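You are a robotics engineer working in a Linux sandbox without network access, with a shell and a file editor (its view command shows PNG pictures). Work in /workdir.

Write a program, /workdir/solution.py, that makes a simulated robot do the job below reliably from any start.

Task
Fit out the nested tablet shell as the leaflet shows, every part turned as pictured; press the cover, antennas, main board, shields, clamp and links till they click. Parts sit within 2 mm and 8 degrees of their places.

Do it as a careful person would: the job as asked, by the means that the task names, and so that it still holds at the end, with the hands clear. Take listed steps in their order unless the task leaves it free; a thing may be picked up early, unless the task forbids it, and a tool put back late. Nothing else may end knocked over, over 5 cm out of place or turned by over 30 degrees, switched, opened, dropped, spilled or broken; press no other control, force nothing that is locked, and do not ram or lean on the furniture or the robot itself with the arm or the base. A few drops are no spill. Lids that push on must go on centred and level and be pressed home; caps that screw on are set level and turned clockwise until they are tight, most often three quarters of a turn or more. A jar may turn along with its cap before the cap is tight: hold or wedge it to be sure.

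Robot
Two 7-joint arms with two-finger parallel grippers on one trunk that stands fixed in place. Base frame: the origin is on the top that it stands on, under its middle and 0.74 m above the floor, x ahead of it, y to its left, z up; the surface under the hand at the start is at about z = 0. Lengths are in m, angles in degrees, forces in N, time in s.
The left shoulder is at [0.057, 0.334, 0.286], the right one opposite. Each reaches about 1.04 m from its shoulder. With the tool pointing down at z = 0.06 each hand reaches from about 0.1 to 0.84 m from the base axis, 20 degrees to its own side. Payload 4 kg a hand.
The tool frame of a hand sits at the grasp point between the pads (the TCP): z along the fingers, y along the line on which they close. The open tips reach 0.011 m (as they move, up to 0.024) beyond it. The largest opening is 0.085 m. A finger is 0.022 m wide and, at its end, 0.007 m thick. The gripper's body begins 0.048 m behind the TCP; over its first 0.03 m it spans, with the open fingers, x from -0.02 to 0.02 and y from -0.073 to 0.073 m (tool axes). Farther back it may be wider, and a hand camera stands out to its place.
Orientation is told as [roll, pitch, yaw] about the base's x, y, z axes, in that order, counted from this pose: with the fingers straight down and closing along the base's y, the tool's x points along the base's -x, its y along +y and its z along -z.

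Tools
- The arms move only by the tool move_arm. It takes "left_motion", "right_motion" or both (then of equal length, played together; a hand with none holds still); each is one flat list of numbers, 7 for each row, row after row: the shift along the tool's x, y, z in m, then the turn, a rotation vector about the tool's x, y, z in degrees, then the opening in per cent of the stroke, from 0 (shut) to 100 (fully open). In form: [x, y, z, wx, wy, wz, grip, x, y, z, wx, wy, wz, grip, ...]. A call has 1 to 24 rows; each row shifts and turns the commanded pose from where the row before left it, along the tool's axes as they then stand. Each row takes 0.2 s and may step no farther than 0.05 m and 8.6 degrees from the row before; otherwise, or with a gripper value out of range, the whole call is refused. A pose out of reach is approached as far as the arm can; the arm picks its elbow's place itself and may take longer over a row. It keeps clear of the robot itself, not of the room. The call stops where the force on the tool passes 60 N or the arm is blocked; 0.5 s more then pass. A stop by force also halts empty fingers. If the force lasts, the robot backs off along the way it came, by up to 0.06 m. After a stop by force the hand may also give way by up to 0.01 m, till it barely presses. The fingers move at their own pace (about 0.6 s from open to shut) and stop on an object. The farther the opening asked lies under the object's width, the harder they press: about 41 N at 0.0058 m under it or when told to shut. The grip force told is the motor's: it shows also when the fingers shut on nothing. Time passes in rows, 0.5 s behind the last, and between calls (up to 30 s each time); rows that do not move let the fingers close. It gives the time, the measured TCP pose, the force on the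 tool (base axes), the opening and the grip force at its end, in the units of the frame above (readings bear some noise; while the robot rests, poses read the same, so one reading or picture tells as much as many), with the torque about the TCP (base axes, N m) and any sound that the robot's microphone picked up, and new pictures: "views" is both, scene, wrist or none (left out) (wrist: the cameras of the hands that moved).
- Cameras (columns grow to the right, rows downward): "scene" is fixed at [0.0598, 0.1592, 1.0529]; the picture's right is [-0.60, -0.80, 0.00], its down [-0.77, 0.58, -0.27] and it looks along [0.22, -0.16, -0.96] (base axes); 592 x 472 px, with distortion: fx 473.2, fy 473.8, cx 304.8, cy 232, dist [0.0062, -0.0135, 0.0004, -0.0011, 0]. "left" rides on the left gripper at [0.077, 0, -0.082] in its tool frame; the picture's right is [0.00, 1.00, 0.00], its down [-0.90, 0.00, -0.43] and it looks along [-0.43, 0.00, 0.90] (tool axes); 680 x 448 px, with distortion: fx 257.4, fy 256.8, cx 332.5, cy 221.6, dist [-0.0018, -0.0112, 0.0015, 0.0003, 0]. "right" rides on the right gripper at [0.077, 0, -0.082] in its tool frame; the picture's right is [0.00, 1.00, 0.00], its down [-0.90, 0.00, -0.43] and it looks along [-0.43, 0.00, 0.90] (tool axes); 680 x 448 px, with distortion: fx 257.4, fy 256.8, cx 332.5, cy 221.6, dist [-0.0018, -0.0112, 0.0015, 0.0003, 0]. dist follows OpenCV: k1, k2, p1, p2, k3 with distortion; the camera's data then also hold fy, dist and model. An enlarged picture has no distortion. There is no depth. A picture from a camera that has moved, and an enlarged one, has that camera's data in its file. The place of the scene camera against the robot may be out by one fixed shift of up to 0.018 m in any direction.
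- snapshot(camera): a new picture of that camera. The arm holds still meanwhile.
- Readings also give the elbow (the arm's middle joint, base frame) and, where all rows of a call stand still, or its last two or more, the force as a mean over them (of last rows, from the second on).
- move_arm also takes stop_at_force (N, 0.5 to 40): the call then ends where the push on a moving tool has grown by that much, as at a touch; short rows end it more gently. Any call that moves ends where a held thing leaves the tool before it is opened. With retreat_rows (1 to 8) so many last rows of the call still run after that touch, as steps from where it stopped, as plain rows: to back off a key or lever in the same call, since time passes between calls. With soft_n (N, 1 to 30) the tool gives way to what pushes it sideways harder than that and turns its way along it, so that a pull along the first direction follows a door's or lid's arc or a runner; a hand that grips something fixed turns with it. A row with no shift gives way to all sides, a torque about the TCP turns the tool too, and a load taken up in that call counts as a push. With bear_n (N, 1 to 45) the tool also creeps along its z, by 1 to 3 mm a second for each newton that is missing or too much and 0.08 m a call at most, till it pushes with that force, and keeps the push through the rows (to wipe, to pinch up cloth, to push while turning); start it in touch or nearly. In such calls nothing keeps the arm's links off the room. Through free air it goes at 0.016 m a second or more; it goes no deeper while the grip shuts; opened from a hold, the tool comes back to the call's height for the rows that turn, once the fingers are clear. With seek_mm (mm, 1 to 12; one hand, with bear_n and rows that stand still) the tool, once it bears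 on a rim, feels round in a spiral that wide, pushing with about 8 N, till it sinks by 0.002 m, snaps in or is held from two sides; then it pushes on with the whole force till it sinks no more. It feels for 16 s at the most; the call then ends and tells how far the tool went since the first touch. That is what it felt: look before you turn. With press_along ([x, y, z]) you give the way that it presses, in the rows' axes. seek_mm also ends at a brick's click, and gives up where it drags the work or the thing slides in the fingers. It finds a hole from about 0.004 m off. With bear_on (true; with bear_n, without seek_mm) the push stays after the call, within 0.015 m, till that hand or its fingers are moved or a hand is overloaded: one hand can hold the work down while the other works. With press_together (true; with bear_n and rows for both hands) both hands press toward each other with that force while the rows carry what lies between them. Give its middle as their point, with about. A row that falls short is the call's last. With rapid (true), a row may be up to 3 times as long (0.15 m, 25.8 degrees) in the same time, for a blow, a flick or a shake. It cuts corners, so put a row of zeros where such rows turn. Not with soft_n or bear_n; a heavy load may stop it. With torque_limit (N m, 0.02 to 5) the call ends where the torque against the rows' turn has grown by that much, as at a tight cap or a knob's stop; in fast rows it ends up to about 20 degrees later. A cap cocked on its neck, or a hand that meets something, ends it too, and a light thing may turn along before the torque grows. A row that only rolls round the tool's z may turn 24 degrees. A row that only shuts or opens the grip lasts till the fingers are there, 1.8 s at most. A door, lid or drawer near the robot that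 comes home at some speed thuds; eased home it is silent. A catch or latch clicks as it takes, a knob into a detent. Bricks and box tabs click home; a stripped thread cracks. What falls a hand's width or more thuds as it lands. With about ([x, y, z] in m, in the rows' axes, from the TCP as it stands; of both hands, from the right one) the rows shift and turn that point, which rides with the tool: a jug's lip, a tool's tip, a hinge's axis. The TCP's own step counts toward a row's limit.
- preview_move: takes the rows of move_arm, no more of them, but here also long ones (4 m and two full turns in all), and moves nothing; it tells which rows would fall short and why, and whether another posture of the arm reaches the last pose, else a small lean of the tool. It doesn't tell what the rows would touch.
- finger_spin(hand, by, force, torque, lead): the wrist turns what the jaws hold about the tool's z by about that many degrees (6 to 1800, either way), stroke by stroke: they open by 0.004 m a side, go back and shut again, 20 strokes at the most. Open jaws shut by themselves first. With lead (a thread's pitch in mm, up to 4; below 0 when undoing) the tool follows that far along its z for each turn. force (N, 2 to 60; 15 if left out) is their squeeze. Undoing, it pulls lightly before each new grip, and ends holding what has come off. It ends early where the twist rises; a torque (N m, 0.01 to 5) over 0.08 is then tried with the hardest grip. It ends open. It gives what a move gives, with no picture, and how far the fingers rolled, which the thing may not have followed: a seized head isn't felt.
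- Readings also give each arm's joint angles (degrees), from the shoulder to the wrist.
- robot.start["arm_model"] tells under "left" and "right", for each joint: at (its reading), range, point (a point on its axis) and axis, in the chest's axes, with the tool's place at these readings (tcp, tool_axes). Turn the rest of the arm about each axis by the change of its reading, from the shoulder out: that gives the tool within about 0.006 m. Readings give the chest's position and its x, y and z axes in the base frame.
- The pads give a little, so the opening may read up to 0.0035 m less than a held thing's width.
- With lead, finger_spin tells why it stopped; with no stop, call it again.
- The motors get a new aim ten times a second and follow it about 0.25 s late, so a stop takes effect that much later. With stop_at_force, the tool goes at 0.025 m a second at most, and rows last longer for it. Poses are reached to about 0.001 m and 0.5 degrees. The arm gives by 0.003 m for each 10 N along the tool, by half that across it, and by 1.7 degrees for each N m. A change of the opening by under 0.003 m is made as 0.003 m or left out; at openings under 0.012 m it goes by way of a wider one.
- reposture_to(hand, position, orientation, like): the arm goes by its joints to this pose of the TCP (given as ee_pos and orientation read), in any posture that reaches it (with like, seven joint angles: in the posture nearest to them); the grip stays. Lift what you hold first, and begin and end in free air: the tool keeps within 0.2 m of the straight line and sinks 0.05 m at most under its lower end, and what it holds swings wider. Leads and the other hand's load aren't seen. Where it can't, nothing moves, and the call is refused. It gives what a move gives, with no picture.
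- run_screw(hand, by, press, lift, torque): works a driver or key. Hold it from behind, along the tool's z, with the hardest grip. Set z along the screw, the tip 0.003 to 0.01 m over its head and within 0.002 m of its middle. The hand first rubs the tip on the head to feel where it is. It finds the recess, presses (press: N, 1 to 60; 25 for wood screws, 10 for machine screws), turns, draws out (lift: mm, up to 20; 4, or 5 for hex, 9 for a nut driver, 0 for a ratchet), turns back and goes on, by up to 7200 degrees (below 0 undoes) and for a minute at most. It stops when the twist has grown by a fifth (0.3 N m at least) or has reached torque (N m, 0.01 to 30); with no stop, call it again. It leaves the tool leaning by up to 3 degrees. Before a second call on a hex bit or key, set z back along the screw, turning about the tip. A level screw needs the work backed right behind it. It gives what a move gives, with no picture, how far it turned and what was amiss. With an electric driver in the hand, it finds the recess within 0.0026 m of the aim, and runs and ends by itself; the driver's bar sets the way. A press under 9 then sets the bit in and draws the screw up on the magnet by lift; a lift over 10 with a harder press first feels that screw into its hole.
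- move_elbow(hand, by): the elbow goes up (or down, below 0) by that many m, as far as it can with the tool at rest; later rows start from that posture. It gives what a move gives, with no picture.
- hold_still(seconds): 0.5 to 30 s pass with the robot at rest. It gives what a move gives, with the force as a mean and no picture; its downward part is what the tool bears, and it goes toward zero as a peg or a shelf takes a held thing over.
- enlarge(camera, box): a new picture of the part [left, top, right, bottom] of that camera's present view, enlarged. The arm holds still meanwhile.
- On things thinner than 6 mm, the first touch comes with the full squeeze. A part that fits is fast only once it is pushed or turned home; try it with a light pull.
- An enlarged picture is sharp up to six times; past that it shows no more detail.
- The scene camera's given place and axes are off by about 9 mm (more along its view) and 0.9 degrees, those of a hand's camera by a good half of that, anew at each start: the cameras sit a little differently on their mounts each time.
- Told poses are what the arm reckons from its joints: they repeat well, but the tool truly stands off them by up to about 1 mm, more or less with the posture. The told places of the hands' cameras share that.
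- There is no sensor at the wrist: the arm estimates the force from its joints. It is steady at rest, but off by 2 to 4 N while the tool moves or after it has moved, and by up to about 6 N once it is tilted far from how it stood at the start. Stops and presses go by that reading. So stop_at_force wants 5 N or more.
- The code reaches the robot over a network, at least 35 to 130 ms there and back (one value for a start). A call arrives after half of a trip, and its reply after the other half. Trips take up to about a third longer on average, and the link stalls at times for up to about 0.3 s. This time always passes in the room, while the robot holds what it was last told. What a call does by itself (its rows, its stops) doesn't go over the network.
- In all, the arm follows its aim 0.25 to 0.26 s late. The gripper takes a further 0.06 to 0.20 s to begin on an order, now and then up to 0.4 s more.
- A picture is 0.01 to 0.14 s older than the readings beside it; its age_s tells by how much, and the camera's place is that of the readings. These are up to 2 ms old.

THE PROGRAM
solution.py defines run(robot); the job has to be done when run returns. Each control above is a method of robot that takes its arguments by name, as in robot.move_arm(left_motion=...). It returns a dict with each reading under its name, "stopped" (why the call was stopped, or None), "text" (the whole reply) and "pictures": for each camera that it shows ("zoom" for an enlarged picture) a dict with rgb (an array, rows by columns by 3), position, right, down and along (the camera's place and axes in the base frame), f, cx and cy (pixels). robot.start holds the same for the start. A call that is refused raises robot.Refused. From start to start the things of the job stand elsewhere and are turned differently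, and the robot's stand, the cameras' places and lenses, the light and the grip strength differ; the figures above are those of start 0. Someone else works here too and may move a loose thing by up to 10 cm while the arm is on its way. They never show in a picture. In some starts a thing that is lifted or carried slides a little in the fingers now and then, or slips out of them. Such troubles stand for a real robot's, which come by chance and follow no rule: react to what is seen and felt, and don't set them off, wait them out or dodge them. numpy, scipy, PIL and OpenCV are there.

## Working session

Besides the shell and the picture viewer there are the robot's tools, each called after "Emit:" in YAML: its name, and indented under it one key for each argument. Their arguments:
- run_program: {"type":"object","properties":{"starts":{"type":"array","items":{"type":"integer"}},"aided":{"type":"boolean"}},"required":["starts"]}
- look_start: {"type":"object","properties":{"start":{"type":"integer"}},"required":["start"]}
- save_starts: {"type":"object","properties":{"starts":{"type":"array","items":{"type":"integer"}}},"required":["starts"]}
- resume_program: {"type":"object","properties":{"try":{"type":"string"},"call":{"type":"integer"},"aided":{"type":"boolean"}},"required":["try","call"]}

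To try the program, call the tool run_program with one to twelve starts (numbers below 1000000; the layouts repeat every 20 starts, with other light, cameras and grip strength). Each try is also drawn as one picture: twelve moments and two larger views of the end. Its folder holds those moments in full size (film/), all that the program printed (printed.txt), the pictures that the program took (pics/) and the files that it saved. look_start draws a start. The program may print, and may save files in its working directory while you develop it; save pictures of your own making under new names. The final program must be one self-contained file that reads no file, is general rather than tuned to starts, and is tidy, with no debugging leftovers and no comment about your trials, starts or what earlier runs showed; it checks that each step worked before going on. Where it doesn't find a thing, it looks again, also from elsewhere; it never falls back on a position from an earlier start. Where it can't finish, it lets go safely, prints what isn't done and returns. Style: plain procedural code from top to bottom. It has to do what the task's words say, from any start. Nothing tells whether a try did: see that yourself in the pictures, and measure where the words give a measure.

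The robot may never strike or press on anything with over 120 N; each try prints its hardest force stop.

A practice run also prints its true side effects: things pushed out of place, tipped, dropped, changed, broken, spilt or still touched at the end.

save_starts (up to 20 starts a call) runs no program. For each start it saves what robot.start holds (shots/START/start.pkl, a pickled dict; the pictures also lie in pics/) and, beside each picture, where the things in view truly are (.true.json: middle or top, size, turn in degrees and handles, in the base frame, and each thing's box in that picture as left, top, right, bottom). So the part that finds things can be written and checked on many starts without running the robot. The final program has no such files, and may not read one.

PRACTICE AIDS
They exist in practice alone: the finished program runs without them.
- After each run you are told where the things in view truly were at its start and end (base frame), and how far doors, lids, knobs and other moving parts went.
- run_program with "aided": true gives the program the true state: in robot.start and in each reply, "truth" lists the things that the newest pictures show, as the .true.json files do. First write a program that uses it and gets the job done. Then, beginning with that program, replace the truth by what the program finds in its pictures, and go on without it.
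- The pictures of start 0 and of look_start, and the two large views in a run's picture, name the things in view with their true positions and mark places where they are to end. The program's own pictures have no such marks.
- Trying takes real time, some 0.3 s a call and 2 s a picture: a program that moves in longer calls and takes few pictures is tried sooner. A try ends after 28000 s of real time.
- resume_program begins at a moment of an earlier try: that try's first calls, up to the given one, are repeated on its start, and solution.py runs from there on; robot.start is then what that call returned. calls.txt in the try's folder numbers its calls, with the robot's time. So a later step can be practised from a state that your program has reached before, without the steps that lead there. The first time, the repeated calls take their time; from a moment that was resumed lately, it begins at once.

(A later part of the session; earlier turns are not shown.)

```bash
cd /workdir && cat src/c_parts.py
```

```text
# ---------------------------------------------------------------- what the parts look like

# A mark is a block or disc of one colour, in the axes that its part has when fitted, with z = 0 at the part's foot.
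Mark = namedtuple("Mark", "x y half_x half_y bottom top colour round")
# The first mark of a kind is its body. 'period' is the least turn after which it looks the same, 'skirt' is how far
# its foot hangs down round the stand that it lies on, 'handle' is where to grip it if the body is too thin,
# 'ribbon' tells that one dangles from it, and 'slant' is the shift and turn of the marks against its frame.
Kind = namedtuple("Kind", "name size period marks skirt handle ribbon slant", defaults=[0.0, None, False, (0,) * 6])

MAT, TABLE, SHELL_GREY = (150, 160, 172), (60, 90, 80), (62, 62, 70)
BLACK, STEEL, WHITE, CREAM = (48, 47, 46), (180, 175, 172), (215, 210, 208), (215, 205, 180)
BEIGE, GOLD, ORANGE, RED = (170, 157, 132), (175, 150, 85), (195, 105, 50), (180, 52, 50)


def block(x, y, length, width, bottom, top, colour):
    return Mark(x, y, length / 2, width / 2, bottom, top, colour, False)


def patch(x, y, length, width, height, colour):
    return block(x, y, length, width, height, height, colour)


def disc(x, y, diameter, bottom, top, colour):
    return Mark(x, y, diameter / 2, diameter / 2, bottom, top, colour, True)


def shield(name, width, colour):
    holes = [disc(x, y * (width / 2 - 4), 1.2, 3, 3, BLACK) for x in (-10, 10) for y in (-1, 1)]
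    return Kind(name, (28, width, 3), 180, (block(0, 0, 28, width, 0, 3, colour), *holes), skirt=2.0)


CHARGING_BOARD = Kind("charging board", (25, 44, 3), 360, (
    block(0, 0, 25, 44, 0, 1.4, (40, 38, 36)), block(5.5, 17.9, 12.6, 6.4, 1.4, 2.6, BEIGE),
    block(-7.2, 14.4, 8.4, 13, 1.4, 2.6, STEEL), block(-2.3, 0.2, 7, 14.4, 1.4, 2.6, STEEL),
    block(-8.5, -14.5, 6.2, 13, 1.4, 2.6, BEIGE), block(6.8, -18, 9.8, 6.4, 1.4, 2.6, STEEL),
    block(9.1, 0, 7.6, 8.6, 1.4, 3, STEEL), block(-9.1, 0, 3.6, 12.5, 1.4, 2.4, CREAM),
    disc(8.3, 11.5, 5.5, 1.4, 1.4, BEIGE), disc(8.3, -11.5, 5.5, 1.4, 1.4, BEIGE), disc(-1.1, -18.1, 4.6, 1.4, 2, STEEL)),
    ribbon=True)
COVER = Kind("port cover", (12, 30, 5), 180, (
    block(0, 0, 12, 30, 0, 5, (215, 205, 192)), disc(0, 12, 2.6, 5, 5, STEEL), disc(0, -12, 2.6, 5, 5, STEEL)))
SPEAKER = Kind("speaker", (20, 30, 6), 180, (
    block(0, 0, 19.7, 29.7, 0.8, 5.2, BLACK), block(0, 0, 15, 23, 5.5, 6, STEEL), patch(0, 0, 10.6, 18.4, 6, (58, 60, 68)),
    patch(0, 0, 6, 14, 6, STEEL)))
MOTOR = Kind("motor", (12, 12, 5), 0, (disc(0, 0, 12, 0, 5, STEEL), disc(0, 0, 8.8, 5, 5, RED)))
JACK = Kind("headphone jack", (14, 12, 6), 360, (
    block(0, 0, 14, 12, 0, 6, (70, 155, 80)), patch(0, 2.45, 5.2, 7.1, 6, BLACK),
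    *[patch(x, -4.3, 2.6, 2.8, 6, GOLD) for x in (-4.6, 0, 4.6)]))
KEYS = Kind("volume keys", (24, 12, 6), 360, (
    block(0, -1.7, 24, 8.6, 0, 6, ORANGE), *[block(x, 4.3, 10.8, 3.4, 1, 5, STEEL) for x in (-5.9, 5.9)]))
FRONT_CAMERA = Kind("front camera", (12, 12, 6), 90, (
    block(0, 0, 12, 12, 0, 4.5, BLACK), disc(0, 0, 7.8, 6, 6, STEEL), disc(0, 0, 3.9, 6, 6, (35, 65, 150))))
REAR_CAMERA = Kind("rear camera", (14, 14, 6), 90, (
    block(0, 0, 14, 14, 0, 5.5, (200, 155, 50)), patch(0, 0, 8, 8, 6, (225, 200, 125))))
ANTENNA = Kind("antenna", (26, 14, 5), 180, (
    block(0, 0, 26, 14, 0, 5, (62, 100, 175)), *[patch(x, 0, 1.3, 9.3, 5, GOLD) for x in (-9, -4.5, 0, 4.5, 9)],
    *[patch(x, y, 4.5, 1.3, 5, GOLD) for x, y in ((-6.75, 4), (-2.25, -4), (2.25, 4), (6.75, -4))]))
MAIN_BOARD = Kind("main board", (50, 88, 4), 360, (
    block(0, 0, 50, 88, 0, 1.6, (35, 100, 55)), block(-17, 0, 16, 14, 1.6, 4, STEEL),
    block(21.5, 0, 7, 14, 1.6, 4, CREAM), block(20, 33, 5.2, 8.2, 1.6, 2.5, CREAM),
    block(20, -33, 5.2, 8.2, 1.6, 2.5, CREAM), patch(-3, 24, 26, 24, 3.5, STEEL), patch(-3, 24, 23.3, 21.3, 3.5, BLACK),
    patch(-3, -22, 26, 16, 3.5, STEEL), patch(-3, -22, 23.3, 13.3, 3.5, BLACK)),
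    handle=block(0, 0, 50, 14, 0, 2.2, STEEL))
LARGE_SHIELD = shield("large shield", 26, (205, 202, 198))
SMALL_SHIELD = shield("small shield", 18, (200, 112, 55))
CLAMP = Kind("ribbon clamp", (10, 24, 6), 180, (
    block(0, 0, 10, 24, 0, 6, (210, 180, 45)), disc(0, 9, 2.6, 6, 6, STEEL), disc(0, -9, 2.6, 6, 6, STEEL)))
CELL = Kind("battery cell", (90, 44, 4), 360, (
    block(0, 0, 89.6, 43.6, 0, 4, (170, 168, 168)), block(-40.1, 0, 9.4, 43.6, 0, 4, (205, 140, 35)),
    patch(4.55, 0, 74.2, 38.3, 4, WHITE), patch(4.55, -4.7, 74.2, 1.45, 4, (55, 90, 160))))
LINK = Kind("battery link", (39, 12, 4), 360, (
    block(0, 0, 39, 12, 2, 4, RED), block(-15, 0, 9, 12, 0, 4, BLACK), patch(15.3, 0, 5.6, 9.1, 4, STEEL)),
    skirt=1.0)
TUMBLED_LINKS = (
    Kind(LINK.name, (12, 39, 4), 360, (block(0, 0, 12, 39, 0, 2.5, RED), block(0, 15, 12, 9, 0, 3, BLACK))),
    Kind(LINK.name, (4, 39, 12), 360, (block(0, 0, 2.5, 39, 0, 12, RED), block(0, 15, 4, 9, 0, 12, BLACK))))
# The motor on its rim is round, which ever narrower and taller blocks stand for.
MOTOR_ON_RIM = Kind(MOTOR.name, (5, 12, 12), 180, tuple(
    block(0, 0, 5, width, 6 - rise, 6 + rise, STEEL) for width, rise in ((11.8, 2.1), (10.4, 3.7), (8.4, 4.8), (6, 5.5), (3.2, 6))))


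def one_coloured(kind):
    return len({mark.colour for mark in kind.marks}) == 1


def postures(kind):
    """A part as it looks upright and, if it is small enough to tumble, upside down and on its side.
    Lying so, it is a block that is to be turned over about y: about its long side or, if it is too thin to stand, its short one."""
    height, body = kind.size[2], kind.marks[0]
    (across, along), thickness = sorted(kind.size[:2], reverse=height < 4), body.top - body.bottom
    if one_coloured(kind) or max(kind.size) > 40:
        return [kind]
    if kind is LINK:
        return [kind, *TUMBLED_LINKS]
    colour = BLACK if kind is REAR_CAMERA else body.colour
    underside = block(0, 0, across, along, height - body.top, height - body.bottom, colour)._replace(round=body.round)
    found = [kind, Kind(kind.name, (across, along, height), min(kind.period, 180), (underside,))]
    if kind is MOTOR:
        found.append(MOTOR_ON_RIM)
    elif thickness >= 4:
        found.append(Kind(kind.name, (thickness, along, across), 180, (block(0, 0, thickness, along, 0, across, body.colour),)))
    if kind is KEYS:
        buttons = [block(0, y, 4.6, 10.8, 8.4, across, STEEL) for y in (-5.9, 5.9)]
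        found.append(found[-1]._replace(marks=(block(0, 0, thickness, along, 0, 8.4, ORANGE), *buttons)))
    return found


def turn_from(kind, frame, goal):
    """The least turn after which a part at one frame looks as it would at the other."""
    return wrap(yaw_of(relative(frame, goal)), kind.period) if kind.period else 0.0


def aligned(kind, frame, model):
    """Of the frames at which a part looks the same as at this one, the one that is turned most like the model."""
    return nudged(frame, [0, 0, 0, 0, 0, yaw_of(relative(frame, model)) + turn_from(kind, model, frame)])


def topmost_marks(kind, points):
    """The number of the mark that shows at each point from above, or -1 beside the part."""
    numbers = np.full(points.shape[:-1], -1)
    for number, mark in enumerate(kind.marks):
        x, y = np.abs(points[..., 0] - mark.x) / mark.half_x, np.abs(points[..., 1] - mark.y) / mark.half_y
        numbers[(np.hypot(x, y) if mark.round else np.maximum(x, y)) < 1] = number
    return numbers


def paint(kind, points, ground):
    return np.array([mark.colour for mark in kind.marks] + [ground], np.float32)[topmost_marks(kind, points)]


def rim_of(mark, spacing):
    """Points along a mark's outline and the outward directions there."""
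    if mark.round:
        angles = np.linspace(0, 2 * np.pi, max(8, int(6.3 * mark.half_x / spacing)), endpoint=False)
        normals = np.column_stack([np.cos(angles), np.sin(angles)])
        return [mark.x, mark.y] + normals * mark.half_x, normals
    points, normals, half = [], [], np.array([mark.half_x, mark.half_y])
    for normal in np.array([(1.0, 0), (-1, 0), (0, 1), (0, -1)]):
        span = half @ np.abs(normal[::-1]) - 0.5
        count = round(2 * span / spacing)
        for along in (np.arange(count) + 0.5) / max(count, 1) * 2 * span - span:
            points.append([mark.x, mark.y] + normal * half + normal[::-1] * along)
            normals.append(normal)
    return np.array(points), np.array(normals)


@lru_cache(maxsize=None)
def edges_of(kind):
    """Where the colour changes: points at the edges' tops, outward directions, and how far the sides go down."""
    found = []
    for number, mark in enumerate(kind.marks):
        points, normals = rim_of(mark, max(0.7, max(kind.size) / 40))
        inner, outer = (points + normals * step for step in (-0.2, 0.2))
        shows = (topmost_marks(kind, inner) == number) & (topmost_marks(kind, outer) < number)
        shows &= np.any(paint(kind, inner, MAT) != paint(kind, outer, MAT), axis=-1)
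        beside = np.array([other.top for other in kind.marks] + [0])[topmost_marks(kind, outer)]
        depths = mark.top - np.clip(beside, mark.bottom, mark.top)
        found += [(*point, mark.top, *normal, 0, depth)
                  for point, normal, depth in zip(points[shows], normals[shows], depths[shows])]
    found, slant = np.array(found), nudged(ORIGIN, kind.slant)
    return outward(slant, found[:, :3]), found[:, 3:6] @ slant.axes.T, found[:, 6]


# ---------------------------------------------------------------- finding parts in pictures

def tones(colours):
    """Brightness and two hues, such that more or less light only shifts the first."""
    red, green, blue = np.moveaxis(np.log(colours + 20), -1, 0)
    return np.stack([(red + green + blue) / 6, red - blue, green - (red + blue) / 2], -1).astype(np.float32)


def spot_parts(view, kind, middle, half, ground, count):
    """The likeliest rough frames of a part, with their scores, in a square round the middle frame and in its plane."""
    pitch = np.clip(max(kind.size) / 30, 0.8, 2.0)
    grid = plan_grid(half + max(kind.size), half + max(kind.size), pitch / 2)[:-1, :-1]
    colours, inside = sample(view, outward(middle, grid + UP * kind.size[2]))
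    colours[~inside] = np.median(colours[inside], axis=0) if inside.any() else 0
    picture = tones(cv2.resize(colours, None, fx=0.5, fy=0.5, interpolation=cv2.INTER_AREA))
    radius = np.hypot(*kind.size[:2]) / 2 + 4
    yaws = np.arange(0, kind.period or 1, 6.0 if max(kind.size) > 35 else 10.0)
    fits = []
    for yaw in yaws:
        points = plan_grid(radius, radius, pitch) @ turn("z", yaw)
        pattern = tones(cv2.GaussianBlur(paint(kind, points, ground), (0, 0), 0.7))
        mask = np.all(np.abs(points[..., :2]) < np.array(kind.size[:2]) / 2 + 3.5, -1).astype(np.float32)
        pattern = (pattern - pattern[mask > 0].mean(0)) * mask[..., None]
        spread = cv2.filter2D((picture ** 2).sum(-1), -1, mask) - (cv2.filter2D(picture, -1, mask) ** 2).sum(-1) / mask.sum()
        match = sum(cv2.filter2D(picture[..., n], -1, pattern[..., n]) for n in range(3))
        fits.append(2 * match / (np.maximum(spread, 0) + (pattern ** 2).sum()))
    best, which, places = np.max(fits, axis=0), np.argmax(fits, axis=0), grid[::2, ::2] + [pitch / 4, pitch / 4, 0]
    best[np.abs(places).max(-1) > half] = -1
    found = []
    for _ in range(count):
        at = np.unravel_index(best.argmax(), best.shape)
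        found.append((best[at], compose(middle, level_frame(*places[at], yaws[which[at]]))))
        best[np.linalg.norm(places - places[at], axis=-1) < min(kind.size[:2])] = -1
    return found


def edge_profiles(view, kind, frame, offsets):
    """How sharply, beyond the grain, the colour changes across each edge of the part, and how each edge shifts as it moves."""
    points, normals, depths = edges_of(kind)
    eye = inward(frame, view.camera.origin)
    side_shows = np.sum((eye - points) * normals, -1) > 0
    points = points - np.outer(depths * side_shows, UP)
    colours, inside = sample(view, outward(frame, points[:, None] + offsets[:, None] * normals[:, None]))
    step = offsets[1] - offsets[0]
    blur = max(0.12, 0.8 * np.linalg.norm(eye) / view.focal[0])
    slope = gaussian_filter1d(np.log(colours + 20), blur / step, axis=1, order=1) * 2.5 * blur / step
    rays = points - eye
    facing = normals - np.outer(np.sum(rays * normals, -1) / rays[:, 2], UP)
    strength, seen = np.linalg.norm(slope, axis=-1) * inside, inside[:, len(offsets) // 2]
    grain = min(2 * np.percentile(strength, 25), 0.07)
    return np.maximum(strength - grain, 0)[seen], np.hstack([facing, np.radians(np.cross(points, facing))])[seen]


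def slide_onto_edges(view, kind, frame, shift, angle):
    """Tries all shifts and turns of the part in its own plane, up to these sizes, and gives the best."""
    step, radius = 0.1, np.hypot(*kind.size[:2]) / 2
    count = int((1.5 * shift + np.radians(angle) * radius) / step) + 6
    strength, rates = edge_profiles(view, kind, frame, np.arange(-count, count + 1) * step)
    if not len(strength):
        return frame
    strength = maximum_filter1d(strength / (strength + 0.15), 3, axis=1)
    shifts = np.arange(-shift, shift + 0.01, 0.25)
    turns = np.linspace(-angle, angle, 2 * int(np.radians(angle) * radius / 0.3) + 3) if kind.period else [0.0]
    tries = np.stack(np.meshgrid(shifts, shifts, turns), -1).reshape(-1, 3)
    scores = sum(row[np.rint(tries @ rate[[0, 1, 5]] / step).astype(int) + count] for row, rate in zip(strength, rates))
    x, y, yaw = tries[np.argmax(scores)]
    return nudged(frame, [x, y, 0, 0, 0, yaw])


def settle_on_edges(views, kind, frame, freedom):
    """Fits the frame to the nearest edges, as far as 'freedom' lets it shift and turn; also gives the share that fit."""
    offsets = np.linspace(-1.5, 1.5, 61)
    freedom = np.array(freedom, float) * [1, 1, 1, 1, 1, kind.period > 0] + 1e-3
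    total = np.zeros(6)
    for width in (0.45, 0.35, 0.25, 0.25):
        strength, rates = map(np.concatenate, zip(*[edge_profiles(view, kind, frame, offsets) for view in views]))
        peaks = (strength >= maximum_filter1d(strength, 3, axis=1)) & (strength > 0.04)
        worth = peaks * strength / (strength + 0.15) * np.exp(-0.5 * (offsets / width) ** 2)
        misses, weights = offsets[worth.argmax(1)], worth.max(1, initial=0) / 0.3 ** 2
        change = np.linalg.solve(rates.T * weights @ rates + np.diag(freedom ** -2),
                                 rates.T @ (weights * misses) - total * freedom ** -2)
        frame, total = nudged(frame, change), total + change
    fitting = np.sum((weights > 0) & (np.abs(misses) < 0.26))
    return frame, fitting / max(len(misses), 0.6 * len(views) * len(edges_of(kind)[0]))


def fit_part(view, kind, guess, shift, angle):
    """The part's frame near a guess in the same plane, and the share of its edges that the picture bears out."""
    frame = slide_onto_edges(view, kind, guess, shift, angle)
    frame = slide_onto_edges(view, kind, frame, 1.0, 2.0)
    return settle_on_edges([view], kind, frame, (2, 2, 0, 0, 0, 3))


def either_way(kind, frame):
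    """The frame, and those turns of it in which the part has much the same outline and yet looks different."""
    step = 90 if np.ptp(kind.size[:2]) < 3 else 180
    return [nudged(frame, [0, 0, 0, 0, 0, yaw]) for yaw in range(0, kind.period or 1, step)]


def edge_support(view, kind, frame, facing=None):
    """How strongly the picture shows edges just where the part would have them: all, or those that face one way."""
    offsets = np.linspace(-1.0, 1.0, 21)
    strength, rates = edge_profiles(view, kind, frame, offsets)
    if facing is not None:
        strength = strength[rates[:, :2] @ facing > 0.7]
    worth = strength / (strength + 0.1) * np.exp(-0.5 * (offsets / 0.35) ** 2)
    return worth.max(1).sum() / max(len(worth), 1)


def vagueness(views, kind, frame):
    """By how much pictures fail to show what tells a part from its likes: the marks on it or, if it is plain, all its sides."""
    if one_coloured(kind):
        sides = [[edge_support(view, kind, frame, facing) for facing in ((1, 0), (-1, 0), (0, 1), (0, -1))] for view in views]
        return max(0.6 - np.min(sides, axis=1).mean(), 0)
    contrast = np.ptp(tones(np.array([mark.colour for mark in kind.marks])), axis=0).max()
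    marks = max(edge_support(view, kind._replace(marks=kind.marks[1:]), frame) for view in views)
    return max(min(0.35 + contrast, 0.62) - marks, 0)


def colour_miss(view, kind, frame):
    """How far the part's colours lie from those in the picture, whatever the light; marks too fine to show don't count."""
    points = plan_grid(kind.size[0] / 2, kind.size[1] / 2, max(kind.size) / 60).reshape(1, -1, 3)
    numbers = topmost_marks(kind, points)
    points[..., 2] = np.array([mark.top for mark in kind.marks])[numbers]
    colours, inside = sample(view, outward(frame, points))
    pixel = np.linalg.norm(frame.origin - view.camera.origin) / view.focal[0]
    shown = {}
    for number, mark in enumerate(kind.marks):
        if np.sum(inside & (numbers == number)) > 20 and min(mark.half_x, mark.half_y) > 2 * pixel:
            shown.setdefault(mark.colour, []).extend(colours[inside & (numbers == number)])
    if not shown:
        return np.inf
    lit = np.minimum(np.geomspace(0.3, 2.2, 21)[:, None, None] * list(shown), 255)
    misses = tones(np.array([np.median(seen, axis=0) for seen in shown.values()])) - tones(lit)
    return np.linalg.norm(misses, axis=-1).mean(-1).min()
```

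```bash
cd /workdir && cat src/d_plan.py
```

```text
# ---------------------------------------------------------------- the leaflet's steps

# A part's place in the shell's frame, the height of the brackets round it, the hand's yaw
# against it (0 closes the fingers across the shell) and, if it clicks, where along it to press.
Seat = namedtuple("Seat", "kind x y level brackets closing press yaw", defaults=[None, 0])

SEATS = [
    Seat(CHARGING_BOARD, 102.5, 0, 0, 2.5, 0),
    Seat(COVER, 108.5, 0, 2.0, 0, 0, press=-2),
    Seat(SPEAKER, 90, 53, 0, 2.5, 90),
    Seat(SPEAKER, 90, -53, 0, 2.5, 90),
    Seat(MOTOR, 48, -62, 0, 2.5, 90),
    Seat(JACK, 48, 63, 0, 2.5, 90),
    Seat(KEYS, -16, 63, 0, 2.5, 90),
    Seat(FRONT_CAMERA, -96, -59, 0, 2.5, 90),
    Seat(REAR_CAMERA, -96, 59, 0, 2.5, 90),
    Seat(ANTENNA, -62, 59, 0, 2.5, 90, press=0),
    Seat(ANTENNA, -62, -59, 0, 2.5, 90, press=0),
    Seat(MAIN_BOARD, -73, 0, 1.5, 4.0, 90, press=0),
    Seat(LARGE_SHIELD, -76, 24, 2.7, 0, 0, press=0),
    Seat(SMALL_SHIELD, -76, -22, 2.7, 0, 0, press=0),
    Seat(CLAMP, -37, 0, 0.3, 2.5, 0, press=0),
    Seat(CELL, 19, 31, 0, 2.5, 0),
    Seat(CELL, 19, -31, 0, 2.5, 0),
    Seat(LINK, -38, 33, 3.0, 0, 0, press=-5),
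    Seat(LINK, -38, -33, 3.0, 0, 0, press=-5),
]


def frame_of(seat):
    return level_frame(seat.x, seat.y, seat.level, seat.yaw)


# ---------------------------------------------------------------- planning, in the shell's frame

# How a part is held: the hand's yaw against it and its lean, the fingertips' middle in the part's
# frame, the part's width there, and how far above its goal the fingers have to let it go.
Grip = namedtuple("Grip", "yaw lean tips width drop")
# One carry of a part by one hand.
Carry = namedtuple("Carry", "cost hand kind start goal grip")

TABLE_LEVEL, MAT_LEVEL, STAND_LEVEL = -FLOOR, 5 - FLOOR, 13 - FLOOR
PLATE_LEVEL, STOP_LEVEL, RIM_LEVEL = -2.0, 5.0, 8.0
BENCH_HALF, MAT_HALF, NEST_HALF, INNER_HALF = np.array([(600, 300), (121, 117), (133, 88), (115.4, 70.4)])
RIBBON_POSTS = [corners(5.5, 11) + [x, 0, 0] for x in (-81, -135)]
RELIEF_PITCH = 0.5
FINGER_WIDTH, FINGER_THICKNESS, PLAY = 22.0, 7.0, 6.0
# From so far above its tip on, a finger has a narrower back that makes it thicker.
BACK_HEIGHT, BACK_WIDTH, BACK_THICKNESS = 6.5, 15.0, 13.5
SHUT_TIPS = np.vstack([*plan_grid(FINGER_WIDTH / 2 + 1, FINGER_THICKNESS + 1, 1.0),
                       *plan_grid(BACK_WIDTH / 2, BACK_THICKNESS, 1.0) + UP * BACK_HEIGHT])
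SAFE_BITE, DEEP_BITE = 3.4, 4.0
# Level fingertips ride over so thin an edge where it lies on the ground; the corners of tips that lean so far hold it.
THIN_EDGE, CORNER_LEAN = 1.5, 20
LEANS = (0, -10, 10, -15, 15, -20, 20, -25, 25, -30, -35)
TURNING_LEAN = 66.0
RESTING_COST = 4.0
BAYS = [seat for seat in SEATS if seat.kind is CELL]


def shell_relief(fitted):
    """A map of how high the nest with its stops, the shell and the parts already in it stand over the shell's floor."""
    points = plan_grid(*NEST_HALF, RELIEF_PITCH)
    spread = np.abs(points[..., :2])
    outside, at_stops = (spread - INNER_HALF).max(-1), (spread.min(-1) < 13) | np.all(spread > [91, 46], -1)
    relief = np.select([outside <= 0, outside < 3.5, at_stops & (outside < 12)], [0.0, RIM_LEVEL, STOP_LEVEL], PLATE_LEVEL)
    for boss in BOSSES:
        relief[np.linalg.norm(points[..., :2] - boss[:2], axis=-1) < 3] = boss[2]
    for seat in SEATS:
        local = points - [seat.x, seat.y, 0]
        beyond = np.abs(local[..., :2]) - np.array(seat.kind.size[:2]) / 2
        arm = 5.2 if min(seat.kind.size[:2]) >= 20 else 3.0
        brackets = (beyond.min(-1) > -arm) & (np.abs(beyond.max(-1) - 1.1) < 0.8)
        relief = np.maximum(relief, seat.brackets * brackets)
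        if seat in fitted:
            near = beyond.max(-1) < 0.1
            tops = np.array([mark.top for mark in seat.kind.marks] + [0])[topmost_marks(seat.kind, local[near] * 0.99)]
            relief[near] = np.maximum(relief[near], seat.level + tops)
    return relief


def relief_cells(points):
    return np.rint((np.clip(points[..., :2], -BENCH_HALF, BENCH_HALF) + BENCH_HALF) / RELIEF_PITCH).astype(np.int32)


def bench_relief(job, current):
    """The shell's map with the bench round it: the mats, the stands and posts, and on them the parts whose turn has not come."""
    relief = np.pad(shell_relief(job.fitted), np.outer((BENCH_HALF - NEST_HALF)[::-1] / RELIEF_PITCH, [1, 1]).astype(int),
                    constant_values=TABLE_LEVEL)
    for mat in job.mats:
        cv2.fillConvexPoly(relief, relief_cells(outward(mat, corners(*MAT_HALF + 1))), MAT_LEVEL)
    for seat, stand in job.stands.items():
        length, width, height = seat.kind.size
        if seat in job.fitted or seat is current:
            length, width, height = length - 5, width - 5, 0
        cv2.fillConvexPoly(relief, relief_cells(outward(stand, corners(length / 2, width / 2))), STAND_LEVEL + height)
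        for post in RIBBON_POSTS if seat.kind.ribbon else ():
            cv2.fillConvexPoly(relief, relief_cells(outward(stand, post)), STAND_LEVEL)
    return relief


def depth_in_ground(relief, frame, points):
    """How deep points of a frame lie in what is below them."""
    places = outward(frame, points)
    cells = relief_cells(places)
    return relief[cells[..., 1], cells[..., 0]] - places[..., 2]


def finger_points(width):
    """Points all over the lower ends of the fingers, on their way from open to shut on a part of this width."""
    half = FINGER_WIDTH / 2 + 0.8
    rim = [(x, 0) for x in np.linspace(-half, half, 25)] + [(x, z) for x in (-half, half) for z in range(1, 12)]
    points = [(x, y, z) for x, z in rim for y in np.linspace(0.8, FINGER_THICKNESS + PLAY / 2 + 0.5, 11)]
    points += [(x, y, BACK_HEIGHT) for x in np.linspace(-BACK_WIDTH / 2, BACK_WIDTH / 2, 9)
               for y in np.linspace(FINGER_THICKNESS, BACK_THICKNESS + PLAY / 2, 6)]
    return np.array([(x, side * (width / 2 + y), z) for x, y, z in points for side in (-1, 1)])


def best_grip(kind, start, goal, yaw, lean, relief):
    """Slides the fingers along the part to where they get the deepest hold that fits at both ends; with its cost."""
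    body, axes = kind.handle or kind.marks[0], turn("z", yaw)
    length, width = abs([2 * body.half_x, 2 * body.half_y, 0] @ axes[:, 0]), abs(kind.size @ axes[:, 1])
    middle = axes[:, 0] * ([body.x, body.y, 0] @ axes[:, 0])
    needed = min(SAFE_BITE, body.top + 1.2)
    side = np.linspace(-0.5, 0.5, 41) * (2 if body.round else length - 1)
    shifts = np.arange(-round(length / 2 + 8), round(length / 2 + 8) + 0.1, 0.5)
    points = middle + (finger_points(width) @ turn("y", lean).T + np.outer(shifts, [1, 0, 0])[:, None]) @ axes.T
    at_start, at_goal = (depth_in_ground(relief, end, points).max(1) + 0.3 for end in (start, goal))
    along, sine, cosine = side - shifts[:, None], np.sin(np.radians(lean)), np.cos(np.radians(lean))
    outside = (np.abs(along) * cosine - FINGER_WIDTH / 2 + 1) / max(abs(sine), 0.01)
    underside = np.maximum(-along * sine / cosine, np.where(along * sine < 0, 100.0 * (outside > 0), outside))
    lowest = np.percentile(underside, min(100 * 5 / np.ptp(side), 50), axis=1)
    height = np.maximum(np.clip(at_goal, body.top - lowest - DEEP_BITE, body.top - lowest - needed), at_start)
    bite, drop = body.top - lowest - height, np.maximum(at_goal - height, 0)
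    if body.top < THIN_EDGE:
        grounded = bite < body.top
        height = height - 1.6 * grounded
        bite = np.where(grounded, (body.top - underside.min(1) - height - 1) * (abs(lean) >= CORNER_LEAN), bite)
    depths = np.clip(body.top - underside - height[:, None], 1e-6, 3)
    off_centre = np.abs(depths @ side / depths.sum(1))
    costs = (0.4 * (DEEP_BITE - bite) + 3 * np.maximum(needed - bite, 0) + 0.5 * drop + off_centre / 12
             + np.abs(shifts) / 100 + 100 * (bite < 0.5) + 100 * (drop > 4.8))
    best = costs.argmin()
    tips = middle + axes[:, 0] * shifts[best] + UP * height[best]
    return costs[best], Grip(yaw, lean, tips, width, drop[best])


def gripping(hand, frame, grip):
    """The pose of the hand that holds a part at this frame of the base."""
    tips = compose(frame, tool_frame(Pose(grip.tips, grip.yaw, grip.lean)))
    return pose_of(tips._replace(origin=outward(tips, [0, 0, -tip_reach(hand, grip.width)])))


def strain(hand, frame, grip):
    """How awkward it is for a hand to hold a part at this frame; without end if it cannot."""
    pose = gripping(hand, compose(hand.shell, frame), grip)
    if not (within_reach(hand, pose) and abs(pose.roll) < 30 and min(LEANS) - 1 < pose.lean < max(LEANS) + 10):
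        return np.inf
    return max(np.linalg.norm(wrist_from_shoulder(hand, pose)) - 620, 0) / 60 + abs(pose.roll) / 10


def carries(hands, kind, frame, goal, closings, relief):
    """The ways in which one hand can carry a part to a goal, cheapest first."""
    found = []
    starts = [compose(frame, level_frame(0, 0, 0, spin)) for spin in range(0, 360, kind.period or 30)]
    for hand in hands:
        for yaw in [closing + flip for closing in closings for flip in (0, 180)]:
            kept = 0
            for lean in LEANS:
                rough = Grip(yaw, lean, np.zeros(3), 20.0, 0.0)
                if kept >= 3 or strain(hand, goal, rough) == np.inf:
                    continue
                ends = [unwound(hand, gripping(hand, compose(hand.shell, end), rough)).yaw for end in (*starts, goal)]
                swings = np.abs(np.array(ends[:-1]) - ends[-1]) / (30 if kind.ribbon else 200)
                swings += np.abs(np.array(ends[:-1]) - hand.pose.yaw) / 1000 + 0.4 * hand.parked
                efforts = swings + [strain(hand, start, rough) for start in starts]
                kept += efforts.min() < np.inf and kind.marks[0].top >= THIN_EDGE
                for number in np.argsort(efforts)[:1 if lean else 4]:
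                    if efforts[number] < np.inf:
                        cost, grip = best_grip(kind, starts[number], goal, yaw, lean, relief)
                        cost += strain(hand, starts[number], grip) + strain(hand, goal, grip) + swings[number]
                        cost += abs(lean) / 8 + 2 * bool(lean and kind.skirt) + 2 * any(kind.slant)
                        found.append(Carry(cost, hand, kind, starts[number], goal, grip))
    return sorted((carry for carry in found if carry.cost < 50), key=lambda carry: carry.cost)


def resting_places(job, seat, frame, relief):
    """Where a part can be put down, to take it anew: its own stand, and where a battery bay bears all its quarters."""
    kind = seat.kind
    if seat in job.stands and np.linalg.norm(job.stands[seat].origin - frame.origin) > 5:
        yield job.stands[seat]
    outline = plan_grid(kind.size[0] / 2 - 0.5, kind.size[1] / 2 - 0.5, 0.5)
    for bay in () if kind.ribbon else BAYS:
        for yaw in range(0, kind.period or 1, 45):
            ground = depth_in_ground(relief, level_frame(bay.x, bay.y, 0, yaw), outline)
            borne = outline[(ground > ground.max() - 0.1) & np.all(np.abs(outline[..., :2]) > 2, -1)]
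            if len(np.unique(borne[:, :2] > 0, axis=0)) == 4:
                yield level_frame(bay.x, bay.y, ground.max(), yaw)


def bad_omen(carry, failed):
    """The added cost of a carry for being like one in which the fingers did not get hold of the part."""
    between = abs(wrap(yaw_of(carry.start) + carry.grip.yaw - yaw_of(failed.start) - failed.grip.yaw))
    same = between < 20 and carry.hand is failed.hand and carry.grip.lean == failed.grip.lean
    return 2.5 * (abs(wrap(between, 180)) < 20) + 2.0 * same


def slanted(kind, frame, closing, share):
    """A tilted part as fingers meet it that close with only a share of its slope: the block round it, and that block's frame."""
    spin = turn("z", closing)[:, 0] * (1 - share) * pose_of(compose(frame, tool_frame(Pose(ORIGIN.origin, closing)))).roll
    box = np.vstack([corners(kind.size[0] / 2, kind.size[1] / 2, z) for z in (0, kind.marks[0].top)]) @ small_turn(spin).T
    low, high = box.min(0), box.max(0)
    slant = (*-(low + high)[:2] / 2, -low[2], *spin)
    return (kind._replace(size=(*(high - low)[:2], kind.size[2]), period=360, slant=slant),
            compose(frame, relative(nudged(ORIGIN, slant), ORIGIN)))


def routes(job, seat, kind, frame, closings):
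    """First carries that bring a part toward its seat: straight there, or by way of a resting place."""
    hands, relief = job.hands, job.relief
    options = carries(hands, kind, frame, frame_of(seat), {seat.closing} & {*closings}, relief)
    if len(options) < 2 or options[0].cost > RESTING_COST or job.failed:
        for place in resting_places(job, seat, frame, relief):
            onward = carries(hands, seat.kind, place, frame_of(seat), [seat.closing], relief)
            if onward:
                options += [carry._replace(cost=carry.cost + onward[0].cost + RESTING_COST)
                            for carry in carries(hands, kind, frame, place, closings, relief)]
    return options


def plan(job, seat, frame):
    """The ways to set out with a part, best first. One that leans on something may be held slanted, as it lies."""
    closings = [0, 90] if max(seat.kind.size) < 40 else [seat.closing]
    options = routes(job, seat, seat.kind, frame, closings)
    if tilt_of(frame) > 5 and (job.failed or all(carry.cost > RESTING_COST for carry in options)):
        for closing, share in product(closings, (0, 0.5)):
            options += routes(job, seat, *slanted(seat.kind, frame, closing, share), [closing])
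    return sorted(options, key=lambda carry: carry.cost + sum(bad_omen(carry, failed) for failed in job.failed))


def on_table(kind, frame):
    return lowest_level(frame, kind.size) < TABLE_LEVEL + 2


def spot_on_top(kind, frame, relief):
    """A level frame on a part, near its middle, at which shut fingertips touch it and nothing beside it."""
    options = []
    for offset, yaw in product(plan_grid(6, 6, 2.0).reshape(-1, 3), yaw_of(frame) + np.array([0, 90, 45, 135])):
        spot = level_frame(*outward(frame, offset + UP * kind.size[2]), yaw)
        options.append((np.linalg.norm(offset) + 10 * max(depth_in_ground(relief, spot, SHUT_TIPS).max() + 1, 0), spot))
    return min(options, key=lambda option: option[0])[1]


def spot_behind(kind, frame, goal, relief):
    """The level frame on the ground from which shut fingertips push a part to a goal, if they have room there."""
    x, y, _ = goal.origin - frame.origin
    way = level_frame(*frame.origin, np.degrees(np.arctan2(y, x)))
    top = inward(way, outward(frame, plan_grid(kind.size[0] / 2, kind.size[1] / 2, 1.0) + UP * kind.marks[0].top))
    back, _, height = min(top[np.abs(top[..., 1]) < FINGER_THICKNESS + 1], key=lambda point: point[0])
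    spot = nudged(way, [back - FINGER_WIDTH / 2 - 2.5, 0, 0, 0, 0, 0])
    ground = depth_in_ground(relief, spot, SHUT_TIPS).max()
    return nudged(spot, [0, 0, ground, 0, 0, 0]) if ground < height - 0.5 else None


def roomier_place(job, seat, frame):
    """Where a part can be slid to, over level ground, so that the fingers get room round it; not a way that it has resisted."""
    kind, relief = seat.kind, job.relief
    start = at_level(levelled(frame), lowest_level(frame, kind.size))
    foot, surround = (plan_grid(kind.size[0] / 2 + margin, kind.size[1] / 2 + margin, 1.0) for margin in (0, 12))
    grips, options = [Grip(seat.closing + flip, 0, ORIGIN.origin, 20.0, 0.0) for flip in (0, 180)], []
    for direction in range(0, 360, 15):
        in_way = np.sum(depth_in_ground(relief, start, foot) > 1.2)
        for distance in np.arange(2, 20 + 2 * max(kind.size), max(2, max(kind.size) / 12)):
            place = nudged(start, [*turn("z", direction)[:, 0] * distance, 0, 0, 0])
            before, in_way = in_way, np.sum(depth_in_ground(relief, place, foot) > 1.2)
            cost = np.minimum(np.abs(depth_in_ground(relief, place, surround)), 4).mean() + distance / 300
            cost += min(best_grip(kind, place, frame_of(seat), seat.closing, 0, relief)[0] / 8, 2)
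            cost += min(2, *(strain(hand, place, grip) for hand in job.hands for grip in grips))
            cost += 2 * sum(np.linalg.norm(place.origin - goal.origin) < 0.7 * distance for goal in job.slides)
            cost += 4 * (on_table(kind, frame) and not spot_behind(kind, frame, place, relief))
            options.append((cost + 9 * (in_way > before) + 3 * (distance < 7), place))
            if in_way > before:
                break
    return min(options, key=lambda option: option[0])[1]


def swing_for(shape):
    """How far a part is swung to turn it over: onto its side or, if it is too thin to stand, past the point where it falls."""
    return 90 if shape.size[2] >= 4 else 102


def turning_grip(shape):
    """The steeply leaning grip that stands a part on its side. Only the fingers' low corners hold the part,
    so far toward one edge that the other edge will come down to the ground with the fingers' other corners."""
    half, tip_edge = shape.size[0] / 2, turn("y", TURNING_LEAN)[:, 0] * FINGER_WIDTH
    overhang = tip_edge[0] + 0.5 + (tip_edge[2] + shape.size[2]) / np.tan(np.radians(swing_for(shape)))
    corner = np.array([0.8 if shape.marks[0].round else min(half - 1.8, overhang - half), 0, 0.3])
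    return Grip(0, TURNING_LEAN, corner - tip_edge / 2, shape.size[1], 0.0)


def stood_up(shape, frame, grip):
    """Where a part from this frame is once the hand has swung it over, with its fingers on the ground."""
    axes = frame.axes @ turn("y", -swing_for(shape))
    tips = frame.origin + UP * np.sin(np.radians(swing_for(shape) - TURNING_LEAN)) * FINGER_WIDTH / 2
    return Frame(tips - axes @ grip.tips, axes)


def turner(hands, shape, place):
    """A hand that can stand up a part which lies at this frame of the shell, if any, and the frame from which it would."""
    grip = turning_grip(shape)
    for hand in sorted(hands, key=lambda each: each.parked):
        park(hand)
    for hand, spin in product(hands, (0, 180)):
        start = compose(hand.shell, nudged(place, [0, 0, 0, 0, 0, spin]))
        flat, upright = (gripping(hand, frame, grip) for frame in (start, stood_up(shape, start, grip)))
        if can_follow(hand, [flat, raised(flat, 20), raised(upright, 20), upright]):
            return hand, start
    return None, None


def turning_seat(job, shape):
    """Where a tumbled part is turned over: in a battery bay, askew toward an arm that can lean there with some to spare."""
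    for bay, yaw in product(BAYS[::-1], (-45, 45, -60, 60, -30, 30, -75, 75, -15, 15, 0)):
        seat = Seat(shape, bay.x, bay.y, CELL.size[2] * (bay in job.fitted), 0, 90, yaw=yaw)
        if all(turner(job.hands, shape, frame_of(seat._replace(yaw=yaw + off)))[0] for off in (-5, 5)):
            return seat
    raise Trouble(f"there is no place to turn the {shape.name} over")
```

```bash
cd /workdir && cat src/e_look.py
```

```text
# ---------------------------------------------------------------- looking for a part

LEAFLET_FOOT = 190.0
MAT_SQUARES = [(side * x, y) for side in (-1, 1) for x, y in ((225, -110), (400, -110), (400, 70), (225, 70))]
BENCH_SQUARES = np.array([(x, y) for x in range(-400, 401, 200) for y in (-110, 80)])
# The levels at which a loose part may lie, and the colour round it there.
GROUNDS = ((STAND_LEVEL, MAT), (MAT_LEVEL, MAT), (TABLE_LEVEL, TABLE), (3.0, SHELL_GREY))


def overlook(hands, x, y, half, yaw):
    """A sharp picture, from as straight above as a hand gets, of a square of the bench; x, y and yaw are the shell's."""
    choices = [(hand, viewpoints(hand, outward(hand.shell, [x, y, 0]), yaw_of(hand.shell) + yaw, 1.9 * half, ahead=12))
               for hand in hands]
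    choices = [(min(cost for cost, _ in options) + hand.parked, hand, options) for hand, options in choices if options]
    for _, hand, options in sorted(choices, key=lambda choice: choice[0]):
        try:
            take_turn(hand, hands)
            go_to_look(hand, options)
        except OutOfSight:
            continue
        square = [x, y, 0] + corners(half + 35, half + 35)
        return [(hand, close_view(hand, outward(hand.shell, square)), outward(hand.shell, [x, y, 0]), half)]
    return []


def survey(hands, squares, half, yaw):
    return [picture for x, y in squares for picture in overlook(hands, x, y, half, yaw)]


def within(place, half):
    return np.all(np.abs(place.origin[:2]) < half)


def possible(place, level):
    """Whether a part can lie at this frame of the shell, on ground of this level: not on the leaflet, nor under the shell."""
    return place.origin[1] < LEAFLET_FOOT and (level >= 0 or not within(place, INNER_HALF))


def candidates(kind, pictures, grounds):
    """The likeliest frames of a part in these pictures, in the shell's frame, with their scores."""
    spots = [(score, frame, hand, view) for hand, view, middle, half in pictures for level, colour in grounds
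             for score, frame in spot_parts(view, kind, level_frame(*middle + UP * (level - kind.skirt), 0), half + 20, colour, 3)
             if score > 0.2 and possible(relative(hand.shell, frame), level)]
    found = []
    for score, frame, hand, view in sorted(spots, key=lambda spot: -spot[0])[:12 * len(grounds)]:
        for guess in either_way(kind, frame):
            frame, support = fit_part(view, kind, guess, 2.0, 7.0)
            flaws = colour_miss(view, kind, frame) + vagueness([view], kind, frame)
            found.append((1.5 * score + 0.7 * support - 2 * flaws, relative(hand.shell, frame)))
    return found


def overlap(kind, frame, other_kind, other_frame):
    """Whether, seen from above, the middle of one of two parts lies in the other."""
    return any(np.all(np.abs(inward(levelled(outer), inner.origin)[:2]) < np.array(size[:2]) / 2 + 3)
               for size, outer, inner in ((kind.size, frame, other_frame), (other_kind.size, other_frame, frame)))


def find_mat(pictures, side):
    """The frame of the light blue mat on one side of the shell; of each spot the dullest picture counts, for the glare."""
    grid = plan_grid(330, 330, 2.0) + [side * 330, -20, MAT_LEVEL]
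    layers = [sample(view, outward(hand.shell, grid)) for hand, view, _, _ in pictures]
    blue = np.min([np.where(inside, colours[..., 2], np.inf) for colours, inside in layers], axis=0)
    return spot_rectangle(np.where(blue < np.inf, blue, TABLE[2]), grid, MAT_HALF, {0: 1.0, 12: 0.0}, 1.0)[1]


def find_stands(job):
    """Looks over both mats and notes where the part for each seat lies. Big parts are told first, as small ones show in them.
    Of two like parts the nearer one gets the earlier seat, so that it is not carried over the other."""
    pictures = survey(job.hands, MAT_SQUARES, 100, 0)
    job.mats = [find_mat(pictures, side) for side in (-1, 1)]
    found = [(score + kind.size[0] * kind.size[1] / 4000, kind, frame) for kind in dict.fromkeys(seat.kind for seat in SEATS)
             for score, frame in candidates(kind, pictures, GROUNDS[:1]) if score > 0.2]
    parts = []
    for _, kind, frame in sorted(found, key=lambda candidate: -candidate[0]):
        wanted = sum(seat.kind is kind for seat in SEATS) > sum(other is kind for other, _ in parts)
        if wanted and not any(overlap(kind, frame, *part) for part in parts):
            parts.append((kind, frame))
    for kind, frame in sorted(parts, key=lambda part: np.linalg.norm(part[1].origin)):
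        job.stands[next(seat for seat in SEATS if seat.kind is kind and seat not in job.stands)] = frame


def depths_under(kind, place, relief):
    """How deep the points of a part's foot would lie in what is known to be at this frame of the shell."""
    return depth_in_ground(relief, place, plan_grid(kind.size[0] / 2 - 1, kind.size[1] / 2 - 1, 1.0))


def search(job, seat, last):
    """Where a part may be, in any posture: close to where it was last, farther round that, and then anywhere on the bench.
    A match counts less where something else is known to lie, and for each look that was taken there in vain."""
    rounds = [(BENCH_SQUARES, 100, 270), (BENCH_SQUARES + [60, -60], 100, 90), (BENCH_SQUARES - [60, -60], 100, 180)]
    if last is not None:
        rounds[:0] = [([last[:2]], 60, 0), (last[:2] + corners(70, 70)[:, :2], 70, 90)]
    twins, tried = [frame_of(other) for other in job.fitted if other.kind is seat.kind], []

    def near(frame, others):
        return sum(np.linalg.norm((frame.origin - other.origin)[:2]) < min(seat.kind.size[:2]) * 0.7 for other in others)

    for squares, half, yaw in rounds:
        pictures, found = survey(job.hands, squares, half, yaw), []
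        for number, shape in enumerate(postures(seat.kind)):
            for score, frame in candidates(shape, pictures, GROUNDS[min(number, 1):]):
                taken = np.median(depths_under(shape, frame, job.relief)) > min(3.5, 1 - frame.origin[2])
                found.append((score - 0.2 * number - 0.5 * taken - 0.3 * near(frame, tried), frame))
        earlier = len(tried)
        for score, frame in sorted(found, key=lambda candidate: -candidate[0]):
            if score > 0.35 and len(tried) - earlier <= min(len(squares), 3) and not near(frame, twins + tried[earlier:]):
                tried.append(frame)
                yield frame


# ---------------------------------------------------------------- measuring a part

def view_of(hand, kind, frame, margin):
    outline = corners(kind.size[0] / 2 + margin, kind.size[1] / 2 + margin, kind.size[2])
    return close_view(hand, outward(frame, outline))


def triangulate(views, kind, frames):
    """Slides a part's frame in each of two pictures along its line of sight, to where the two come nearest."""
    tops = np.array([outward(frame, UP * kind.size[2]) for frame in frames])
    sights = tops - [view.camera.origin for view in views]
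    shares = np.linalg.lstsq(sights.T * [1, -1], tops[1] - tops[0], rcond=None)[0]
    return [frame._replace(origin=frame.origin + share * sight) for frame, share, sight in zip(frames, shares, sights)]


def fit_in_both(views, kind, guesses, shift, angle, tilt=4.0):
    """How well two pictures bear out the part, and its frame in space."""
    frames = triangulate(views, kind, [fit_part(view, kind, guess, shift, angle)[0] for view, guess in zip(views, guesses)])
    frame = frames[0]._replace(origin=(frames[0].origin + frames[1].origin) / 2)
    offsets = [np.clip(frame.origin - seen.origin, -0.8, 0.8) for seen in frames]
    views = [SimpleNamespace(**{**vars(view), "camera": view.camera._replace(origin=view.camera.origin + offset)})
             for view, offset in zip(views, offsets)]
    for _ in range(2):
        frame, support = settle_on_edges(views, kind, frame, (2, 2, 2, tilt, tilt, 3))
    return support - 2 * max(min(colour_miss(view, kind, frame) for view in views) - 0.25, 0), frame


def fits_from(views, kind, frame, shift, angle):
    """A fit from this frame on, and further ones as long as it is promising and still tilts over."""
    for _ in range(5):
        before, (support, frame) = frame, fit_in_both(views, kind, [frame, frame], shift, angle)
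        yield support, frame
        if support < 0.42 or tilt_of(relative(before, frame)) < 1:
            break
        shift, angle = 2.0, 3.0


def plane_of_print(views, kind, guess):
    """The frame near a guess, at any height and tilt, on whose top two pictures show the same print."""
    def print_in(view, points):
        grey = np.log(sample(view, outward(top, points))[0].mean(-1) + 20)
        return cv2.GaussianBlur(grey, (0, 0), 1.5) - cv2.GaussianBlur(grey, (0, 0), 8)

    def by_cell(values):
        return cv2.resize(values, (9, 9), interpolation=cv2.INTER_AREA).reshape(81, -1)

    top = levelled(nudged(guess, [0, 0, kind.size[2], 0, 0, 0]))
    grid, eye = plan_grid(0.35 * kind.size[0], 0.35 * kind.size[1], 0.25), inward(top, views[0].camera.origin)
    rays, heights = (eye - grid) / eye[2], np.arange(-30, 30.1, 0.4)
    first, others = print_in(views[0], grid), (print_in(views[1], grid + height * rays) for height in heights)
    likeness = np.hstack([by_cell(first * other) / (by_cell(first ** 2 + other ** 2) + 1e-4) for other in others])
    tilts, levels = plan_grid(40, 40, 2.0).reshape(-1, 3), np.arange(-12, 12.1, 0.6)
    normals = small_turn(tilts)[..., 2]
    scores = sum(np.interp((np.outer(levels, normals[:, 2]) - normals @ point) / (normals @ ray), heights, row)
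                 for point, ray, row in zip(by_cell(grid), by_cell(rays), likeness))
    level, tilt = np.unravel_index(scores.argmax(), scores.shape)
    return nudged(nudged(top, [0, 0, levels[level], *tilts[tilt]]), [0, 0, -kind.size[2], 0, 0, 0])


def fits_near(views, kind, guess):
    """Fits of a part: first as it is thought to lie, then anywhere near there at any height, turn and tilt."""
    def spot(view, middle):
        return max((spot_parts(view, kind, middle, 16, colour, 1)[0] for colour in (MAT, TABLE, SHELL_GREY)),
                   key=lambda found: found[0])[1]

    yield from fits_from(views, kind, guess, 5.0, 9.0)
    if max(kind.size) > 50:
        for frame in either_way(kind, spot(views[0], plane_of_print(views, kind, guess))):
            yield from fits_from(views, kind, frame, 4.0, 7.0)
    spots = [spot(view, level_frame(*guess.origin, 0)) for view in views]
    top = np.mean([outward(frame, UP * kind.size[2]) for frame in triangulate(views, kind, spots)], axis=0)
    for tilt, count in ((0, 1), (12, 6), (26, 10), (40, 12)):
        for flat, direction in product(either_way(kind, spots[0]), np.arange(count) * 360 / count):
            axes = small_turn(turn("z", direction) @ [tilt, 0, 0]) @ flat.axes
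            yield from fits_from(views, kind, Frame(top - axes @ UP * kind.size[2], axes), 2.0, 6.0 + tilt / 5)


def on_stand(kind, place):
    return abs(place.origin[2] + kind.skirt - STAND_LEVEL) < 1.8 and tilt_of(place) < 5 and not within(place, NEST_HALF)


def implausibility(kind, place, relief):
    """What speaks against a part at this frame of the shell: it would be sunk into something, or hang in the air."""
    depths = depths_under(kind, place, relief)
    return 0.15 * max(np.percentile(depths, 80) - kind.skirt - 1.5, 0) + 0.04 * max(-depths.max() - 3, 0)


def recognise(views, kind, guess, shell, relief):
    """The first of a part's postures that two pictures bear out near the guess, and its frame there."""
    for shape in postures(kind):
        best = (0.67, None, None)
        for support, frame in fits_near(views, shape, guess):
            score, place = support - 2 * vagueness(views, shape, frame), relative(shell, frame)
            if shape is not kind:
                score -= implausibility(shape, place, relief) + on_stand(shape, place)
            elif support < 0.85 and not on_stand(kind, place):
                score -= implausibility(kind, place, relief)
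            best = max(best, (score, support, frame), key=lambda fit: fit[0])
            if best[0] > 0.85:
                break
        if best[1]:
            return shape, come_to_rest(views, shape, shell, *best[1:])
    raise Missing(f"the {kind.name} is not there")


def come_to_rest(views, kind, shell, support, frame):
    """The frame without the tilt and height that are only the pictures' error."""
    pivot = UP * kind.size[2] / (2 if kind is MOTOR_ON_RIM else 1)
    flat = level_frame(*outward(frame, pivot) - pivot, yaw_of(frame))
    flat_support, flat = fit_in_both(views, kind, [flat, flat], 2.0, 4.0, tilt=0.0)
    if flat_support < support - 0.12 or tilt_of(frame) > 12 and kind is not MOTOR_ON_RIM:
        return frame
    in_shell = within(relative(shell, flat), INNER_HALF)
    levels = FLOOR + np.array([0.0] if in_shell else [STAND_LEVEL - kind.skirt, MAT_LEVEL, TABLE_LEVEL])
    level = levels[np.abs(levels - flat.origin[2]).argmin()]
    return at_level(levelled(flat), level if abs(level - flat.origin[2]) < 1.8 else flat.origin[2])


def look_twice(hand, kind, guess, yaw):
    """Close pictures of a part from two sides."""
    options = viewpoints(hand, guess.origin, yaw, CLEAR_HEIGHT + max(kind.size) / 2)
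    go_to_look(hand, options)
    first = view_of(hand, kind, guess, 16)

    def parallax(pose):
        sights = guess.origin - [first.camera.origin, outward(tool_frame(pose), hand.mount.origin)]
        return np.linalg.norm(np.subtract(*(sights / sights[:, 2:])))

    go_to_look(hand, [(cost + abs(unwound(hand, pose).yaw - hand.pose.yaw) / 30 + 60 * max(0.38 - parallax(pose), 0), pose)
                      for cost, pose in options if parallax(pose) > 0.2])
    return [first, view_of(hand, kind, guess, 16)]


def examine(hand, kind, guess, yaw, relief):
    """A part's posture and its frame in the base."""
    return recognise(look_twice(hand, kind, guess, yaw), kind, guess, hand.shell, relief)


def confirm(hand, kind, frame):
    """Looks at the part once more from between the open fingers."""
    seen, support = fit_part(view_of(hand, kind, frame, 8), kind, frame, 2.5, 2.0)
    if support < 0.4:
        raise Missing(f"the {kind.name} is no longer there")
    return seen._replace(origin=(seen.origin + frame.origin) / 2)


def sight_shell(hand):
    """The shell's frame as the camera finds it from here, which takes out the arm's error in this posture."""
    view = close_view(hand, outward(hand.shell, corners(125, 78)))
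    numbers, rays = find_bosses(view, hand.shell, 3.0)

    def misses(change):
        found = boss_misses(view.camera, nudged(hand.shell, change), numbers, rays).ravel() / 0.06
        return np.concatenate([found, change / [1, 1, 0.4, 0.08, 0.08, 0.2]])

    if not len(numbers):
        return hand.shell
    return nudged(hand.shell, least_squares(misses, np.zeros(6), loss="soft_l1", f_scale=2.0).x)
```

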